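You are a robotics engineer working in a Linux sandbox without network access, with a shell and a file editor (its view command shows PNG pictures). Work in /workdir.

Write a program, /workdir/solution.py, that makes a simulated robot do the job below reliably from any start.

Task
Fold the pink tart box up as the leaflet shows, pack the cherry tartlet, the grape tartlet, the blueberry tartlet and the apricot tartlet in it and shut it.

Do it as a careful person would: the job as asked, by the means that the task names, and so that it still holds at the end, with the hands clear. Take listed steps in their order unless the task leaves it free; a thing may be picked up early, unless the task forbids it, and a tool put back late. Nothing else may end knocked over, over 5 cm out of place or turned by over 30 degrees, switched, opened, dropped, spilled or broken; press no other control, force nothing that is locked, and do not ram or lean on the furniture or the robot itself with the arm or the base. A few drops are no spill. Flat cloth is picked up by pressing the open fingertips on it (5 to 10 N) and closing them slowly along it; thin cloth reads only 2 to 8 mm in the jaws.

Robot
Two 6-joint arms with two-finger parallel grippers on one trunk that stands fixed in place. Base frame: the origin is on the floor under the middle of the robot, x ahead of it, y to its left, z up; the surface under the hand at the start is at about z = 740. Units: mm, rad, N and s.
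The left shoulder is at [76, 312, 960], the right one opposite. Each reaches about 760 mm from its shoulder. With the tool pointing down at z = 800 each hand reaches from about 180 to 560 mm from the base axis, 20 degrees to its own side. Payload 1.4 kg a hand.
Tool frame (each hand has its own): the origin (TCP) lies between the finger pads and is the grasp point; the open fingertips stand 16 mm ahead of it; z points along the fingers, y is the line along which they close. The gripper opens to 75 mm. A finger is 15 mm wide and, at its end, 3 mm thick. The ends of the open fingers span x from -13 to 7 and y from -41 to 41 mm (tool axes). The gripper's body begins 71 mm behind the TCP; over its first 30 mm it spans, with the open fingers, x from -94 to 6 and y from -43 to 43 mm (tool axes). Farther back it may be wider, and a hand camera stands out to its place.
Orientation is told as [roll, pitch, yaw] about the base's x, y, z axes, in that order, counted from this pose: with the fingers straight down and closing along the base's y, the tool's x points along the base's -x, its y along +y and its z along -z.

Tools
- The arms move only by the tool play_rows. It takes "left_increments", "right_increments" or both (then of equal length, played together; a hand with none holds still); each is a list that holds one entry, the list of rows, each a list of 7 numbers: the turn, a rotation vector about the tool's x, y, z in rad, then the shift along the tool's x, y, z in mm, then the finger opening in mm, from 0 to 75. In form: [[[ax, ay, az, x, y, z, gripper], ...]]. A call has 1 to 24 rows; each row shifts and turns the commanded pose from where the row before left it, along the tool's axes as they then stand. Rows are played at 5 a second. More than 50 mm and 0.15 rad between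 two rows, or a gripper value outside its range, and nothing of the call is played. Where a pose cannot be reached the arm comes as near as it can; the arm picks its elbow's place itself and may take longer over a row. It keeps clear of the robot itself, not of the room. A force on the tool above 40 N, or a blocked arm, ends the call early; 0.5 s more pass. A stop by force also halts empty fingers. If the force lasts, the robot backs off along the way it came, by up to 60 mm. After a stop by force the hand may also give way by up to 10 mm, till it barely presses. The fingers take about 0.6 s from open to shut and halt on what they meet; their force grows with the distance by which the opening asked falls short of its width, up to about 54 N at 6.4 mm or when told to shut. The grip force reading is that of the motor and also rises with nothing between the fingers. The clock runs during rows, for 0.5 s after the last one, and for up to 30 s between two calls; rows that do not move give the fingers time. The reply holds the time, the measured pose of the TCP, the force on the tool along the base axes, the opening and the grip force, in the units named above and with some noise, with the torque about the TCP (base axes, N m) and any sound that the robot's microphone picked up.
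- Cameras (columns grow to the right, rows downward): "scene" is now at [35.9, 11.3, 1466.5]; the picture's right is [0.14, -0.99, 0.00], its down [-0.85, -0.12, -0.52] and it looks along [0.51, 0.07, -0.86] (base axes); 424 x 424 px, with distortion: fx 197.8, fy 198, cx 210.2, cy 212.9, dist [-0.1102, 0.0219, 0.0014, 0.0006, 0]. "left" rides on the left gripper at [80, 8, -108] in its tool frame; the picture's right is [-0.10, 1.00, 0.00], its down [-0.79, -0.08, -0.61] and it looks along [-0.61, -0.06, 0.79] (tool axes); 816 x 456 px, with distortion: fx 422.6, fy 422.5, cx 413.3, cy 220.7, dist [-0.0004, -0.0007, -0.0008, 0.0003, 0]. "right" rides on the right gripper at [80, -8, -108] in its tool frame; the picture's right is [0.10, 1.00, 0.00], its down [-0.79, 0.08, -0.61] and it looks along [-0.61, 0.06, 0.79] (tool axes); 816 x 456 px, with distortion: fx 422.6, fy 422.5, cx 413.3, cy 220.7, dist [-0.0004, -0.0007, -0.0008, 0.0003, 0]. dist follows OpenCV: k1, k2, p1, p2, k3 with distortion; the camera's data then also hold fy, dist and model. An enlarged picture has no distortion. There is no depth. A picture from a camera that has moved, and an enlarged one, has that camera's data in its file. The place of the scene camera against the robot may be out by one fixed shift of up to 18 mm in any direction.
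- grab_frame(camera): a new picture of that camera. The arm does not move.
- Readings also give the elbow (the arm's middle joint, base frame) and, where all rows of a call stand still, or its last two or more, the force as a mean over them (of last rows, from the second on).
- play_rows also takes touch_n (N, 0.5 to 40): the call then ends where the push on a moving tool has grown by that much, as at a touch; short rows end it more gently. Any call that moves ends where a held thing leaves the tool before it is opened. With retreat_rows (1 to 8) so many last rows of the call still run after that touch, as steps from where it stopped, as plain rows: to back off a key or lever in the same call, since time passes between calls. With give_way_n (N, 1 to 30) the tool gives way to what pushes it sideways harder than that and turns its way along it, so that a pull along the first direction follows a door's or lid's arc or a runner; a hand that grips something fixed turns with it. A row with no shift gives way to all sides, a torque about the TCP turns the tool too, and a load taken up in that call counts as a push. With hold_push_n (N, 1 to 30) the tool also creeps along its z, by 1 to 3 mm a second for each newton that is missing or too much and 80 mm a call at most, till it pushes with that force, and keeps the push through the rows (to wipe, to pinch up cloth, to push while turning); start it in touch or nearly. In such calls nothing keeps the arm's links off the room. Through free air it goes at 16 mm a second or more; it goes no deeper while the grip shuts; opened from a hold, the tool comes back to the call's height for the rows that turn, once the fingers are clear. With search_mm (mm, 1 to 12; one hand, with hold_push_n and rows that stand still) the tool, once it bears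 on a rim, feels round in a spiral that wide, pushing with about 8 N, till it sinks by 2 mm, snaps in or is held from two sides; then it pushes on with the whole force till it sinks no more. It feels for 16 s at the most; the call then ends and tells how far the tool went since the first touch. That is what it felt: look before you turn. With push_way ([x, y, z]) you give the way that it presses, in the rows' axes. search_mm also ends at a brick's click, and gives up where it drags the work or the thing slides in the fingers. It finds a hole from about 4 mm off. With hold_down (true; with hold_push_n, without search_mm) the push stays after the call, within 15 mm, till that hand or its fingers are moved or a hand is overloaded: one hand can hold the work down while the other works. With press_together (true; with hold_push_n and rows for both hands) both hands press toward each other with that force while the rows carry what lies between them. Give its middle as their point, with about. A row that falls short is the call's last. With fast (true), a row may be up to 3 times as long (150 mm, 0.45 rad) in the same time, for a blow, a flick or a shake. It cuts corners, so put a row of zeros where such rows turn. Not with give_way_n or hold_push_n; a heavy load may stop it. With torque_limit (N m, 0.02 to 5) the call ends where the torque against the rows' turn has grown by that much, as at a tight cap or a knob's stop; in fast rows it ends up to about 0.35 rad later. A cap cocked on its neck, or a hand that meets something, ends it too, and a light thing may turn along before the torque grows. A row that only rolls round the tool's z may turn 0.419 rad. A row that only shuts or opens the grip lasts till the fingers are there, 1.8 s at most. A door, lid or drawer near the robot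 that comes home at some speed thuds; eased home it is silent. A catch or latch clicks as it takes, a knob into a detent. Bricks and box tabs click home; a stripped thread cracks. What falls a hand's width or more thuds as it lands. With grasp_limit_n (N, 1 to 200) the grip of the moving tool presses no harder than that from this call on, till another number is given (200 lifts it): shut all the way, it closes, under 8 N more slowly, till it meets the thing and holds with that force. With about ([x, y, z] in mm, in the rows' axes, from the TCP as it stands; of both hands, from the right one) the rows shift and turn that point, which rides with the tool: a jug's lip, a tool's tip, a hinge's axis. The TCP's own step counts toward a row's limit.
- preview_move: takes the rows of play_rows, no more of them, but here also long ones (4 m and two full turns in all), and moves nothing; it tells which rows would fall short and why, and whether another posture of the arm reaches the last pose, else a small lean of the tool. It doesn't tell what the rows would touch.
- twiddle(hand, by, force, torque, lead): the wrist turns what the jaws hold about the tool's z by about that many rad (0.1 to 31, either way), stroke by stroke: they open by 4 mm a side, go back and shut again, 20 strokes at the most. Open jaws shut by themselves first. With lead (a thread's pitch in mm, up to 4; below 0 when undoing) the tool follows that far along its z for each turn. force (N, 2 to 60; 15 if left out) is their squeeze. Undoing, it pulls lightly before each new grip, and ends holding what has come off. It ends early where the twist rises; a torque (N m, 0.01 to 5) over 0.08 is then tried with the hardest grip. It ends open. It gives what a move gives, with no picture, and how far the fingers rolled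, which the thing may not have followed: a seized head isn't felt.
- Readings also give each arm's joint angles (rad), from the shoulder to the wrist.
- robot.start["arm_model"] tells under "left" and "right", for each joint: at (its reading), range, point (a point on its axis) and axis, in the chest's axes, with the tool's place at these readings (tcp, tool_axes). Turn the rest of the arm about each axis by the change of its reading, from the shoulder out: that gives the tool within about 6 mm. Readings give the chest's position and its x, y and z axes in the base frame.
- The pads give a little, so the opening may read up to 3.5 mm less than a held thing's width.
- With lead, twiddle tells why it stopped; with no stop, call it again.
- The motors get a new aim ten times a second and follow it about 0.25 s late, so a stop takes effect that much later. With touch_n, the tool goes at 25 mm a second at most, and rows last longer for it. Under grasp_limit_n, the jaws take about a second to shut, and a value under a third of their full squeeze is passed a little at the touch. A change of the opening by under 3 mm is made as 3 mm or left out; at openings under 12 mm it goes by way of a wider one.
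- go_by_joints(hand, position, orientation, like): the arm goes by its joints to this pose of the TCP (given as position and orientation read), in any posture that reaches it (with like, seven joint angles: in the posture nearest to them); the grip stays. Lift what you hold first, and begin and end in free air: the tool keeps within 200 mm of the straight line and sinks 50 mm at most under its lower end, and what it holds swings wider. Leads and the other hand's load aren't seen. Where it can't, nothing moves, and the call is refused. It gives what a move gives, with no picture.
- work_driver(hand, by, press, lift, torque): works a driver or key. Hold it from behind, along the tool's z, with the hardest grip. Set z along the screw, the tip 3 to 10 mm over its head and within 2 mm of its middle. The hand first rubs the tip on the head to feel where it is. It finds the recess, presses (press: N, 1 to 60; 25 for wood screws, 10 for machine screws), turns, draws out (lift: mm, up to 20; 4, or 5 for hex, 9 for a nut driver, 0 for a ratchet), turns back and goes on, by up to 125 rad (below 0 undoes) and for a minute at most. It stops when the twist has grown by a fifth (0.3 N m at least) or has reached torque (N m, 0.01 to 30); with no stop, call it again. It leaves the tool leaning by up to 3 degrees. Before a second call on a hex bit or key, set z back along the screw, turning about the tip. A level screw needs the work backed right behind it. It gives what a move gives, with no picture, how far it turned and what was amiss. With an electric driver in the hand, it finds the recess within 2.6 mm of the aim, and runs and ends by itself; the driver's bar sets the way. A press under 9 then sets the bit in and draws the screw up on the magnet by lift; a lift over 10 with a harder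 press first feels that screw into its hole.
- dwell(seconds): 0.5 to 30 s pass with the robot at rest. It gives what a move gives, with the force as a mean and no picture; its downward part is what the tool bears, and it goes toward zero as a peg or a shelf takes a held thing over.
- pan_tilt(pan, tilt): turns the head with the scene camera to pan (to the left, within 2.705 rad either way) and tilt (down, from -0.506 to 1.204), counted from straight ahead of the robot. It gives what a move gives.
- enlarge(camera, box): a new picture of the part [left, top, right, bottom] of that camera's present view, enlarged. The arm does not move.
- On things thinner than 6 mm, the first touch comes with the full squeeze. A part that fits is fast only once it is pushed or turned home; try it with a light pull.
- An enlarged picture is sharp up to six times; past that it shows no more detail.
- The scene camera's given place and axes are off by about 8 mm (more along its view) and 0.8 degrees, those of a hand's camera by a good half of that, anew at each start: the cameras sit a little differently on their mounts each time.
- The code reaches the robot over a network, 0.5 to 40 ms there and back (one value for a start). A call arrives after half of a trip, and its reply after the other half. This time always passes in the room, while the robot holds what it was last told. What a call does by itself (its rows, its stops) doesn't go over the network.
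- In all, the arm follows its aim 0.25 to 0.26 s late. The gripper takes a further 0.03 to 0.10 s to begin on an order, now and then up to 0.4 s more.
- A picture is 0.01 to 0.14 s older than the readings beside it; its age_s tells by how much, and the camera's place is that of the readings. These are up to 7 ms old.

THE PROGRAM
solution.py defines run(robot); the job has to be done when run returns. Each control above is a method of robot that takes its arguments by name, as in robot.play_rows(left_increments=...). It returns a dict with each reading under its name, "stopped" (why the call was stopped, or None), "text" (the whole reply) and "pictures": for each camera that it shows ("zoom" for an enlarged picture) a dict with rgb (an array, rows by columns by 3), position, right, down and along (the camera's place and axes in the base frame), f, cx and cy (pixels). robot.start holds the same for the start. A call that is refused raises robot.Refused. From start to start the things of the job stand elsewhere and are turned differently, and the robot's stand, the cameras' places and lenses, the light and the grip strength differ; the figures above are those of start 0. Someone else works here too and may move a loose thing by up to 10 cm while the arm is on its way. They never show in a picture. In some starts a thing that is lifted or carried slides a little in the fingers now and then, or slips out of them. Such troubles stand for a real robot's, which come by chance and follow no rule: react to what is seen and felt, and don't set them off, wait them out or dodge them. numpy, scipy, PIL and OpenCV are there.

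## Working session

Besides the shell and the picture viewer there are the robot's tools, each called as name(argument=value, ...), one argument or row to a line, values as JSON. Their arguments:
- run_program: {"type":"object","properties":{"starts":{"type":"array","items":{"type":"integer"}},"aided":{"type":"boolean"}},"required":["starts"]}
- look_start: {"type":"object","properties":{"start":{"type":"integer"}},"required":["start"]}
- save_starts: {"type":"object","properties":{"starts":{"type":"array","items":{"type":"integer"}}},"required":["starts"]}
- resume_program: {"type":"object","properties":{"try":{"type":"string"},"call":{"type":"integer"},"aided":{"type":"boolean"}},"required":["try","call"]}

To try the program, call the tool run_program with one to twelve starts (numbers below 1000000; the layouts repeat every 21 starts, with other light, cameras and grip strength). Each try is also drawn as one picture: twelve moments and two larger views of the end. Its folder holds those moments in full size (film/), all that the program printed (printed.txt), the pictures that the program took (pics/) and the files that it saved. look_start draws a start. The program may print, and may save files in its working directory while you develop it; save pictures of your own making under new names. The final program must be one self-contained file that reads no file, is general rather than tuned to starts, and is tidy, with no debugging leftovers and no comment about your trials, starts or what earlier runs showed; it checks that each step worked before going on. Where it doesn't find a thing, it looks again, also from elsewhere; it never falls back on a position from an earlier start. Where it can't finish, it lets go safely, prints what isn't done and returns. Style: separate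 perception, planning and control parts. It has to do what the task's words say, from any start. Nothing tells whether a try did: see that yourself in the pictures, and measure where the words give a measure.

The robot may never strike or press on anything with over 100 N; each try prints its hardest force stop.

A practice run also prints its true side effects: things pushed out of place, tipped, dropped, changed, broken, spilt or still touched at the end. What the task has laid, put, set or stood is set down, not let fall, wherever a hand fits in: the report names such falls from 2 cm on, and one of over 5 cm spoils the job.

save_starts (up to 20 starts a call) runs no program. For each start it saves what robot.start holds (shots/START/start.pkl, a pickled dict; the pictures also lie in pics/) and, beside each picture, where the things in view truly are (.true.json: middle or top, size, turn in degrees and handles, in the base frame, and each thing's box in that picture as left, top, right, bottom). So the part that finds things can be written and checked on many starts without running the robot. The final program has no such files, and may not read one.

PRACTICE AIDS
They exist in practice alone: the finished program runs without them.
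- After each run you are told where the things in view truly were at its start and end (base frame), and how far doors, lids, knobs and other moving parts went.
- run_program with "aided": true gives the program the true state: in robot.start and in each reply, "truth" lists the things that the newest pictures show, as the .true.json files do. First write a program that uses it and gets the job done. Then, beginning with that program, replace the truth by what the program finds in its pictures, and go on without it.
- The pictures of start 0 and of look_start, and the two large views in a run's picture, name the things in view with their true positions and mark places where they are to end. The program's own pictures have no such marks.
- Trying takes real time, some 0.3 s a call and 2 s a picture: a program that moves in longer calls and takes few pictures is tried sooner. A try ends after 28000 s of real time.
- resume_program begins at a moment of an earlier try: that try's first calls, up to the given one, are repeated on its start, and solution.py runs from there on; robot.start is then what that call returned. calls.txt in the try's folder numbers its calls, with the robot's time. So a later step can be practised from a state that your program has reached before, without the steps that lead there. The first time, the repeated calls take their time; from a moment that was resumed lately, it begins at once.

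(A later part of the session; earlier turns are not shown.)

```bash
cd /workdir; ls; wc -l src/*.py dev/*.py; cat mk.sh; cat src/a_geometry.py
```

```text
bak
dev
mk.sh
pics
runs
shots
solution.py
src
start0
tmp
   226 src/a_geometry.py
   542 src/b_perception.py
   309 src/c_planning.py
   285 src/d_control.py
   496 src/e_job.py
    26 dev/an1.py
    39 dev/an2.py
    38 dev/blk.py
    14 dev/brief.py
    16 dev/coll.py
   121 dev/dbg.py
    43 dev/dry.py
    52 dev/e.py
    60 dev/fing.py
    68 dev/flat.py
    44 dev/kin.py
    75 dev/lib0.py
    59 dev/marg.py
    22 dev/mont.py
    23 dev/pin.py
    14 dev/reach.py
     9 dev/tarts.py
    25 dev/util.py
  2606 total
#!/bin/bash
cd /workdir; cat src/[a-z]_*.py dev/dbg.py dev/e.py > solution.py; python3 solution.py; date
"""Fold the pink tart box, pack the four tartlets in it and shut it.

Units are mm, rad, N and s.  Box axes: x across the box (away from the robot), y towards its
front wall, z up from the table.  Panels are described as they lie in the flat blank.
"""
import contextlib
import re

import cv2
import numpy as np
from scipy.ndimage import map_coordinates
from scipy.spatial.transform import Rotation

# ======================================================================================
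# Geometry
# ======================================================================================

TABLE = 740.0
EX, EY, EZ = np.eye(3)
HANDS = ("left", "right")
POINTING_DOWN = np.diag([-1.0, 1.0, -1.0])


class Failed(Exception):
    """A step could not be done."""


def vec(*values):
    return np.array(values, float)


def unit(v):
    v = np.asarray(v, float)
    return v / np.maximum(np.linalg.norm(v, axis=-1, keepdims=True), 1e-12)


def cross(a, b):
    return a[..., [1, 2, 0]] * b[..., [2, 0, 1]] - a[..., [2, 0, 1]] * b[..., [1, 2, 0]]


def turn(v):
    """Rotation matrix of a rotation vector."""
    return cv2.Rodrigues(np.asarray(v, float))[0]


def turn_of(matrix):
    """Rotation vector of a rotation matrix."""
    return Rotation.from_matrix(matrix).as_rotvec()


def pose(rotation=np.eye(3), position=(0, 0, 0)):
    matrix = np.eye(4)
    matrix[:3, :3], matrix[:3, 3] = rotation, position
    return matrix


def turn_about(point, v):
    rotation = turn(v)
    return pose(rotation, point - rotation @ point)


def apply(matrix, points):
    return np.asarray(points, float) @ matrix[:3, :3].T + matrix[:3, 3]


def axes(z, x):
    """Rotation with the given z axis and its x axis as near to x as can be."""
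    z = unit(z)
    x = unit(np.asarray(x, float) - z * np.dot(x, z))
    return np.stack([x, cross(z, x), z], 1)


def blend(a, b, share):
    """The pose that lies that share of the way from a to b."""
    rotation = a[:3, :3] @ turn(share * turn_of(a[:3, :3].T @ b[:3, :3]))
    return pose(rotation, a[:3, 3] + share * (b[:3, 3] - a[:3, 3]))


def hinge_twist(point, axis):
    """Motion (shift of the origin, turn) made by a unit turn about an axis through a point."""
    return np.concatenate([cross(point, axis), axis], -1)


def rigid_twists(point, frame=np.eye(3)):
    """Six twists: shifts along the frame's axes, then turns about them through the point."""
    return np.vstack([np.hstack([frame.T, np.zeros((3, 3))]), hinge_twist(point[None], frame.T)])


# ======================================================================================
# The box
# ======================================================================================

CARD = 3.0
HALF_WIDTH, HALF_LENGTH, HEIGHT = 81.5, 86.5, 49.0


class Panel:
    """One stiff piece of the blank.  Its outline starts and ends on the crease it hangs from."""

    def __init__(self, name, parent, pivot, axis, outline, creases=()):
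        self.name, self.parent = name, parent
        self.pivot, self.axis = vec(*pivot, CARD / 2), vec(*axis, 0)
        self.outline = np.array(outline, float)
        self.cuts = [(a, b) for i, (a, b) in enumerate(zip(self.outline, self.outline[1:])) if i not in creases]
        hull = cv2.convexHull(self.outline.astype(np.float32))[:, 0].astype(float)
        self.middle = hull.mean(0)
        normals = unit(np.roll(hull, -1, 0) - hull)[:, ::-1] * [1, -1]
        self.normals = normals * np.sign(((hull - self.middle) * normals).sum(1))[:, None]
        self.limits = (hull * self.normals).sum(1)

    def outside(self, points):
        """How far points of the blank's plane lie outside the panel (below 0 within it)."""
        return (points[..., :2] @ self.normals.T - self.limits).max(-1)


def make_panels():
    def mirrored(half):
        return half + [(-x, y) for x, y in half[::-1]]

    panels = [
        Panel("base", None, (0, 0), (0, 0), mirrored([(81.5, -86.5), (81.5, 86.5)]), range(3)),
        Panel("front", "base", (0, 86.5), (1, 0), mirrored([(81.5, 86.5), (82.9, 92), (82.9, 136.8)]), [0, 2, 4]),
        Panel("rim", "front", (0, 135.5), (1, 0), mirrored([(78.3, 135.5), (78.3, 142.5)]), range(3)),
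        Panel("inner", "rim", (0, 142.5), (1, 0),
              mirrored([(78.3, 142.5), (75.8, 189.8), (62, 189.8), (60.5, 192.7), (29, 192.7), (27.5, 189.8)])),
        Panel("back", "base", (0, -86.5), (-1, 0), mirrored([(81.7, -86.5), (81.7, -135.5)]), [1]),
        Panel("lid", "back", (0, -135.5), (-1, 0), mirrored([(77.7, -135.5), (77.7, -298.5)]), range(3)),
        Panel("flap", "lid", (0, -298.5), (-1, 0), mirrored([(72, -298.5), (61, -340)]))]
    for side, s in (("far", 1), ("near", -1)):
        def placed(points):
            return [(s * x, y) for x, y in points]

        panels += [
            Panel(f"{side} side", "base", (s * 81.5, 0), (0, -s),
                  placed([(81.5, 84), (130.3, 84), (130.3, -84), (81.5, -84)]), [0, 2]),
            Panel(f"{side} front ear", f"{side} side", (0, 83.5), (1, 0),
                  placed([(84.6, 83.5), (84.6, 143.6), (118, 143.6), (128.4, 123.6), (128.4, 83.5)])),
            Panel(f"{side} back ear", f"{side} side", (0, -83.5), (-1, 0),
                  placed([(85, -83.5), (85, -139.4), (119, -139.4), (128.7, -119.5), (128.7, -83.5)])),
            Panel(f"{side} wing", "lid", (s * 77, 0), (0, -s),
                  placed([(77.7, -142), (85, -144), (93, -150.5), (101, -159), (109, -171), (118.3, -186.5),
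                          (118.3, -276.3), (77.7, -291.5)]))]
    return {panel.name: panel for panel in panels}


PANELS = make_panels()
HINGES = [name for name in PANELS if name != "base"]
SLOTS = [np.array([(s * 26.3, 78), (s * 63.2, 78), (s * 63.2, 82.7), (s * 26.3, 82.7), (s * 26.3, 78)]) for s in (1, -1)]


TARTLETS = ("cherry", "grape", "blueberry", "apricot")
TART_RADIUS, TART_HEIGHT, TART_TAPER, BOARD = 26.3, 19.0, 0.35, 12.0


def lineage(name):
    """The hinges that move a panel."""
    return [] if name == "base" else lineage(PANELS[name].parent) + [name]


def fold(base, angles):
    """For each panel the pose that takes it from the flat blank to where it is."""
    poses = {"base": base}
    for name in HINGES:
        panel = PANELS[name]
        poses[name] = poses[panel.parent] @ turn_about(panel.pivot, panel.axis * angles.get(name, 0.0))
    return poses


# ======================================================================================
# The arms
# ======================================================================================

TIP = vec(3, 0, 15)


class Chain:
    """Kinematics of one arm.  Poses are those of the TCP."""

    USED = [0, 1, 3, 4, 5, 6]

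    def __init__(self, start, hand):
        model = start["arm_model"][hand]
        chest = vec(*start["chest position"])
        self.zero = vec(*model["at"])[self.USED]
        self.low, self.high = np.array(model["range"])[self.USED].T
        self.points = np.array(model["point"])[self.USED] + chest
        self.axes = unit(np.array(model["axis"])[self.USED])
        self.tool = pose(axes(model["tool_axes"][2], model["tool_axes"][0]), model["tcp"] + chest)

    def links(self, q):
        """The tool's pose, and a point and the direction of each joint's axis."""
        moved, points, directions = np.eye(4), np.empty((6, 3)), np.empty((6, 3))
        for j in range(6):
            points[j], directions[j] = apply(moved, self.points[j]), moved[:3, :3] @ self.axes[j]
            moved = moved @ turn_about(self.points[j], self.axes[j] * (q[j] - self.zero[j]))
        return moved @ self.tool, points, directions

    def forward(self, q):
        return self.links(q)[0]

    def solve(self, goal, q):
        """Joint angles near q for a pose, and what is left of the miss (about mm)."""
        q = np.array(q, float)
        for _ in range(40):
            tool, points, directions = self.links(q)
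            miss = np.r_[(goal[:3, 3] - tool[:3, 3]) / 200, turn_of(goal[:3, :3] @ tool[:3, :3].T)]
            if np.abs(miss).max() < 5e-5:
                break
            jacobian = np.vstack([cross(directions, tool[:3, 3] - points).T / 200, directions.T])
            step = np.linalg.solve(jacobian.T @ jacobian + 1e-4 * np.eye(6), jacobian.T @ miss)
            q = q + step * min(1.0, 0.4 / np.abs(step).max())
        return q, 200 * np.linalg.norm(miss)

    def guess(self, goal):
        """A posture from which solve finds the usual, elbow-up solution."""
        dx, dy = goal[:2, 3] - self.points[0, :2]
        return vec(np.arctan2(dy, dx) * self.axes[0, 2], 0.8, 1.3, 0.6, 1.57, 0.0)

    def margin(self, q):
        """How far the nearest joint is from its end."""
        return min((q - self.low).min(), (self.high - q).min())

    def torques(self, q, force, point=TIP, moment=(0, 0, 0)):
        """Joint torques (N m) that make a point of the tool push with a force, and twist with a moment."""
        tool, points, directions = self.links(q)
        return cross(directions, apply(tool, point) - points) @ force / 1000 + directions @ moment
```

```bash
cd /workdir; cat src/c_planning.py
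```

```text
# ======================================================================================
# Planning
# ======================================================================================

CREASE_STRENGTH = 1.2e-3
WIDEST = 75.0
LEVEL, SLIDING = -0.03, 0.92


class Step:
    """A waypoint: the tool's true pose, the opening, the force to push with, and the speed (mm/s) to get there."""

    def __init__(self, tool, opening=None, push=(0, 0, 0), speed=100.0, rows=1, point=TIP, twist=(0, 0, 0)):
        self.tool, self.opening, self.speed, self.rows, self.point = tool, opening, speed, rows, point
        self.push = np.r_[push, twist + cross(tool[:3, :3] @ (point - TIP), vec(*push)) / 1000]


def pointing(frame, place, z, x, point=TIP):
    """The pose that has a point of the tool at a place, with the tool's axes as given, all in a frame."""
    rotation = axes(z, x)
    return frame @ pose(rotation, np.asarray(place, float) - rotation @ point)


def rest_after(bend):
    """The angle to which a crease springs back from a bend."""
    return 0.6 * max(bend - 0.3, 0.0)


def bend_for(rest):
    return min(rest / 0.6 + 0.3, np.pi)


def crease_moment(crease, bend, rest):
    """N m that hold a crease at a bend."""
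    length = np.linalg.norm(PANELS[crease].outline[0] - PANELS[crease].outline[-1])
    return CREASE_STRENGTH * length * np.clip((bend - rest) / (bend_for(rest) - rest), 0, 1)


def in_steps(openings, first):
    """Openings changed only by steps that the gripper makes."""
    made = []
    for opening in openings:
        if abs(opening - first) > 1.5:
            first += np.sign(opening - first) * max(abs(opening - first), 3.1)
        first = float(np.clip(first, 0, WIDEST))
        made.append(first)
    return made


def widest_foot(width, rest):
    """How far inside a crease one fingertip can stand while the other clears the panel's edge."""
    return min(WIDEST - 4.5 - width * np.cos(rest) - CARD / 2 * np.sin(rest), width + 7)


def plan_tilt(width, rest, foot, steepest):
    """Rows of (tilt, opening) of a hand that lifts a low panel whose edge sticks to the pad."""
    tilts = np.linspace(LEVEL, steepest, 5)[1:]
    slants = np.arcsin(np.minimum((width * np.sin(rest) + foot * np.sin(tilts) - 2 * tilts) / width, 1))
    return [(tilt, foot * np.cos(tilt) + width * np.cos(slant)) for tilt, slant in zip(tilts, slants) if slant < 1.25]


def plan_fold(width, rest, foot, bend, steepest):
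    """Rows of (tilt, opening, angle of the panel, lever) that fold a raised panel towards the foot, up to a bend.

    At first the panel's edge sticks to the pad and the hand tilts with it.  Once it stands steeply enough to the pad,
    it slides up it until the two lie flush; from there on the fingertip presses its face.
    """
    hinge, tilt, rows = vec(foot, -CARD / 2), LEVEL, []
    height, freed = width * np.sin(rest) - 0.5, None
    for angle in np.arange(rest, bend, 0.01):
        along, normal = vec(np.cos(angle), np.sin(angle)), vec(np.sin(angle), -np.cos(angle))
        edge = point = hinge + width * along + CARD / 2 * normal
        if freed is None and angle - tilt > (SLIDING + 0.1 if tilt < steepest else SLIDING):
            freed = angle, tilt
            peak = max(tilt, np.arcsin(min(0.6 * width / foot, 0.58)))
        if freed is None:
            if tilt >= steepest:
                break
            tilt, lever = np.arctan2(edge[1], edge[0]) - np.arcsin((height - 2 * (angle - rest)) / np.linalg.norm(edge)), width
        elif angle < np.pi / 2 + peak:
            tilt, lever = np.interp(angle, [freed[0], np.pi / 2 + peak], [freed[1], peak]), width
        else:
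            lever = foot * np.sin(peak)
            point = hinge + lever * along + CARD / 2 * normal
            tilt = np.arctan2(point[1], point[0])
            if (edge - CARD * normal) @ unit(point) < 1:
                break
        rows.append((tilt, point @ [np.cos(tilt), np.sin(tilt)], angle, lever))
    chosen = rows[:1]
    for row in rows:
        if chosen[-1][1] - row[1] > 3.1 and row[2] - chosen[-1][2] > 0.1 or row[2] - chosen[-1][2] > 0.3 or row is rows[-1]:
            chosen.append(row)
    return chosen


class Pinch:
    """Poses of a hand astride a crease: x runs outwards from the crease, z up from the table.

    The foot is the fingertip that stands inside the crease; a tilt raises the other one.
    """

    def __init__(self, poses, crease, along, side):
        panel = PANELS[crease]
        origin = panel.pivot * [1, 1, 0] + np.abs(panel.axis) * along
        self.frame, self.side = poses[panel.parent] @ pose(axes(EZ, cross(EZ, panel.axis)), origin), side

    def foot(self, opening):
        return TIP - self.side * EY * opening / 2

    def tool(self, tilt, opening, x, z):
        return pointing(self.frame, (x, 0, z), (np.sin(tilt), 0, -np.cos(tilt)), self.side * EY, self.foot(opening))

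    def step(self, tilt, opening, x, z=3.5, press=0.0, moment=0.0, grip=None, speed=300.0, rows=1):
        """grip is the opening asked for, where that is not the one expected."""
        return Step(self.tool(tilt, opening, x, z), opening if grip is None else grip, -press * EZ, speed, rows,
                    self.foot(opening), -moment * self.frame[:3, 1])


def leaning(forwards, sideways=0.0, roll=0.0):
    """The hand's turn in box axes when it leans towards the front wall and towards the robot."""
    return turn(-EX * forwards) @ turn(-EY * sideways) @ turn(EZ * roll) @ POINTING_DOWN


def finger_points(opening, sides=(1, -1)):
    """Points along the edges of the fingers."""
    z = np.arange(-62, 15.1, 1.0)
    back = np.interp(z, (-62, -35, 0, 12.3, 15), (-60, -42.2, -19.3, -8.7, -7))
    thick = np.interp(z, (-62, -10, 15), (27, 6.4, 2.2))
    return np.vstack([np.c_[x + 0 * z, side * (opening / 2 + y + 0 * z), z]
                      for side in sides for x in (6.5, back) for y in (0, thick)])


def hand_points():
    """Points along the edges of the shut fingers and of the gripper's body."""
    return np.vstack([finger_points(0), [(x, y, z) for x in (-94, 6) for y in (-43, 43) for z in range(-130, -70)]])


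def touching(poses, name, spot, rotation, points, tip=TIP, gap=0.0):
    """The tool's pose with its tip over a spot of a panel's outer face, and the fingers that far from the face."""
    tool = pose(rotation, apply(poses[name], (*spot, 0)) - rotation @ tip)
    local = apply(np.linalg.inv(poses[name]) @ tool, points)
    depth = local[PANELS[name].outside(local) < 0, 2].max()
    return pose(position=-poses[name][:3, 2] * (depth + gap)) @ tool


def astride(box, side, angle, along, height, lean, way):
    """The pose of a hand whose jaws stand either side of a side wall that is at an angle.

    The hand leans towards the front wall; way tells whether its camera is on that side (1) or not (-1).
    """
    outward = np.sign(PANELS[side].middle[0]) * EX
    return pointing(fold(box, {side: angle})[side], (HALF_WIDTH + height) * outward + (0, along, CARD / 2),
                    -np.cos(lean) * outward - np.sin(lean) * EY, way * EY)


def plan_ear(box, angles, ear, rotation, bend):
    """Steps that bring the shut fingers down outside an ear, that push it round, and that let it spring back.

    rotation gives the hand's turn in box axes for an angle of the ear.
    """
    panel, rest, radius = PANELS[ear], angles[ear], 42.0
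    spot = np.sign(panel.middle) * (HALF_WIDTH + 24, 83.5 + radius)

    def step(angle, gap=0.0, pushing=False):
        poses = fold(box, {**angles, ear: angle})
        tool = touching(poses, ear, spot, box[:3, :3] @ rotation(angle), finger_points(0), gap=gap)
        force = crease_moment(ear, angle, rest) * 1000 / radius if pushing else 0.0
        return Step(tool, 0, force * poses[ear][:3, 2], speed=70)

    first, back = step(rest, 9), max(rest, rest_after(bend))
    last = step(back, 5)
    return ([Step(pose(position=EZ * 50) @ first.tool, 0), first],
            [step(angle, pushing=True) for angle in np.linspace(rest, bend, 11)],
            [*(step(angle) for angle in np.linspace(bend, back, 5)[1:-1]), last, Step(pose(position=EZ * 50) @ last.tool)])


def plan_sweep(box, angles, creases, spot, rotation, bend, first=None):
    """Steps in which the shut fingers push a panel round its creases from its rest to a bend.

    rotation gives the hand's turn in box axes for each bend.
    """
    name, rest, steps = creases[-1], sum(angles[crease] for crease in creases), []
    lever = np.linalg.norm(cross(vec(*spot, CARD / 2) - PANELS[name].pivot, PANELS[name].axis))
    for angle in np.linspace(rest, bend, int(abs(bend - rest) * lever / 9) + 2):
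        poses = fold(box, {**angles, **dict.fromkeys(creases, angle / len(creases))})
        tool = touching(poses, name, spot, box[:3, :3] @ rotation(angle), finger_points(0))
        tool[2, 3] += max(TABLE + 3.5 - apply(tool, TIP)[2], 0)
        force = crease_moment(name, angle / len(creases), rest / len(creases)) * 1000 / (lever + 7 * (len(creases) - 1))
        steps.append(Step(tool, 0, force * poses[name][:3, 2], speed=70))
    return steps


def plan_raise(box, angles, bend):
    """Steps in which the shut fingers come in under the inner wall's end and lift the front wall by it; the card curls a little."""
    rest, steps = angles["front"], []
    for share in np.linspace(0, 1, 12):
        wall, curl = rest + 0.08 + share * (bend - rest - 0.08), min(0.04 + 0.6 * share, 0.2)
        poses = fold(box, {"front": wall, "rim": angles["rim"] + curl, "inner": angles["inner"] + curl})
        tool = touching(poses, "inner", (-45, 175 + 4 * share), box[:3, :3] @ leaning(1.0), finger_points(0))
        tool[2, 3] += max(TABLE + 7 - apply(tool, TIP)[2], 0)
        steps.append(Step(tool, 0, crease_moment("front", wall, rest) * 1000 / 95 * poses["front"][:3, 2], 70))
    return [Step(pose(position=box[:3, 1] * 45) @ steps[0].tool, 0), *steps]


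def plan_roll(box, angles):
    """Steps that push the front wall up and roll the inner wall over, with the other finger behind the front wall."""
    front, doubled = angles["front"], angles["rim"] + angles["inner"]

    def step(wall, bend, tilt, lever):
        rim = min(max(0.55 * bend, bend - 0.5), 1.71)
        poses = fold(np.eye(4), {"front": wall, "rim": rim, "inner": bend - rim})
        rotation = leaning(tilt, 0.4 * np.clip(bend - 1.2, 0, 1))
        tip = apply(touching(poses, "inner", (0, 142.5 + lever), rotation, finger_points(0, [-1])), TIP)
        inward = crease_moment("inner", bend / 2, doubled / 2) * 1000 / (lever + 4) * poses["inner"][:3, 2]
        outside = (apply(poses["front"], np.linspace((0, HALF_LENGTH, 0), (0, 137, 0))) - tip) @ rotation
        opening = min(outside[outside[:, 2] < 0, 1].max(initial=30 * (wall < 1.5)) + np.interp(bend, (1.5, 2), (5, 2)), 60)
        lacking = crease_moment("front", wall, front) * 1000 - cross(tip - PANELS["front"].pivot, inward)[0]
        finger = TIP - EY * opening / 2
        return Step(box @ pose(rotation, tip - rotation @ finger), opening,
                    box[:3, :3] @ (inward + poses["front"][:3, 2] * max(lacking, 0) / 45), 70, 1, finger)

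    stages = np.array([(0, 0, 62, 32), (66, 42, 62, 32), (80, 50, 58, 32), (88, 66, 47, 32), (89, 88, 31, 33),
                       (88, 110, 16, 36), (88, 130, 5, 40), (89, 154, 0, 41)], float)
    stages[:, :3] = np.maximum(np.radians(stages[:, :3]), (front, doubled, 0))
    steps = [step(*stage) for stage in np.array([np.interp(np.arange(0, 7.1, 0.5), range(8), column) for column in stages.T]).T]
    for planned, opening in zip(steps, in_steps([planned.opening for planned in steps], steps[0].opening)):
        planned.opening = opening
    return [Step(pose(position=box[:3, 1] * 25) @ steps[0].tool, steps[0].opening), *steps]


def plan_carry(box, angles, back, lid):
    """Steps of a hand that holds the far wing by its corner, which turns in the jaws, and swings the lid up."""
    steps = []
    for share in np.linspace(0, 1, 15):
        state = {**angles, "back": angles["back"] + share * (back - angles["back"]), "lid": angles["lid"] + share * (lid - angles["lid"])}
        wing = fold(box, state)["far wing"]
        lean = np.interp(state["back"] + state["lid"], (0.3, 1.6), (0, 0.45))
        rotation = box[:3, :3] @ leaning(lean, 0, np.pi / 2)
        steps.append(Step(pose(rotation, apply(wing, (77 + 28, -255, CARD / 2)) - rotation @ (TIP - 9 * EZ)), speed=70))
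    return steps


def plan_lower(box, angles):
    """Steps in which the shut fingers push the lid near its end: first the back wall goes home, then the lid comes down.

    They slide towards its crease all the while, so that their friction presses the box onto the table.
    """
    stages = np.array([(0, 0, 150, 0.6), (1.25, 0.1, 146, 0.7), (1.58, 0.3, 132, 0.7), (1.58, 0.75, 118, 0.6), (1.56, 1.2, 104, 0.5)])
    stages[:, :2] = np.maximum(stages[:, :2], (angles["back"], angles["lid"]))
    steps = []
    for back, lid, lever, lean in np.array([np.interp(np.arange(0, 4.1, 0.2), range(5), column) for column in stages.T]).T:
        poses = fold(box, {**angles, "back": back, "lid": lid})
        steps.append(Step(touching(poses, "lid", (0, -135.5 - lever), box[:3, :3] @ leaning(-lean, 0.3), hand_points()),
                          0, poses["lid"][:3, 2], 70))
    return steps


def on_lid(box, angles, rise, lever, force=1.5):
    """The step that has the right hand's shut fingers on the lid, which slopes up at an angle."""
    poses = fold(box, {**angles, "back": np.pi / 2, "lid": np.pi / 2 - rise})
    return Step(touching(poses, "lid", (0, -135.5 - lever), box[:3, :3] @ leaning(-0.45, 0.3), finger_points(0)),
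                0, force * poses["lid"][:3, 2], 50)


def plan_tuck(box, angles, rise, lever):
    """Pairs of steps: the backs of the left fingers bend the flap in by its edge, and the right ones take the lid down."""
    rotation, heel = box[:3, :3] @ leaning(0.72, 0, -np.pi / 2), vec(-19.3, 0, 0)

    def left(place, force):
        return Step(pose(rotation, apply(box, place) - rotation @ heel), 60, -force * box[:3, 1], 50, point=heel)

    pairs = []
    for flap in np.linspace(angles["flap"] - 0.15, np.pi / 2 + rise - 0.14, 7):
        edge = apply(fold(np.eye(4), {"back": np.pi / 2, "lid": np.pi / 2 - rise, "flap": flap})["flap"], (0, -340, 0))
        pairs.append((left((0, edge[1], max(edge[2] + 4, 82)), 4 * max(flap - angles["flap"], 0)), on_lid(box, angles, rise, lever, 2.5)))
    return pairs


PLACES = ((29, 29), (-35, 28), (-30, -35), (35, -37))
PAD = vec(-3, 0, 2)
RELEASED, CARRIED, GENTLE = 58.0, 65.0, 3.5


def at_tartlet(rim, lean, heading, above=0.0):
    """The pose with a tartlet's rim between the pads, or that far above; the hand leans back from a heading."""
    rotation = turn(EZ * heading) @ turn(-EY * lean) @ POINTING_DOWN
    return pose(rotation, rim + EZ * above - rotation @ PAD)


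def viewing(rim, lean, heading):
    """The pose above a tartlet from which the hand's camera has it in full view."""
    return at_tartlet(rim - 60 * lean * turn(EZ * heading)[:, 0], lean, heading, 55)


def room_around(tool, opening, poses, rims):
    """How far the fingers and the hand's camera stay from the box's walls and from the tartlets."""
    camera = [(x, y, z) for x in (60, 102) for y in (-15, 8, 31) for z in (-95, -125)]
    points = apply(tool, np.vstack([finger_points(opening)[::2], camera]))

    def distance(a, b):
        return np.where((a > 0) & (b > 0), np.hypot(a, b), np.maximum(a, b)).min()

    walls = []
    for name in HINGES:
        local = apply(np.linalg.inv(poses[name]), points)
        walls.append(distance(PANELS[name].outside(local), np.abs(local[:, 2] - CARD / 2) - CARD / 2) + 2)
    return min(walls + [distance(np.linalg.norm(points[:, :2] - rim[:2], axis=1) - TART_RADIUS, points[:, 2] - rim[2]) for rim in rims])
```

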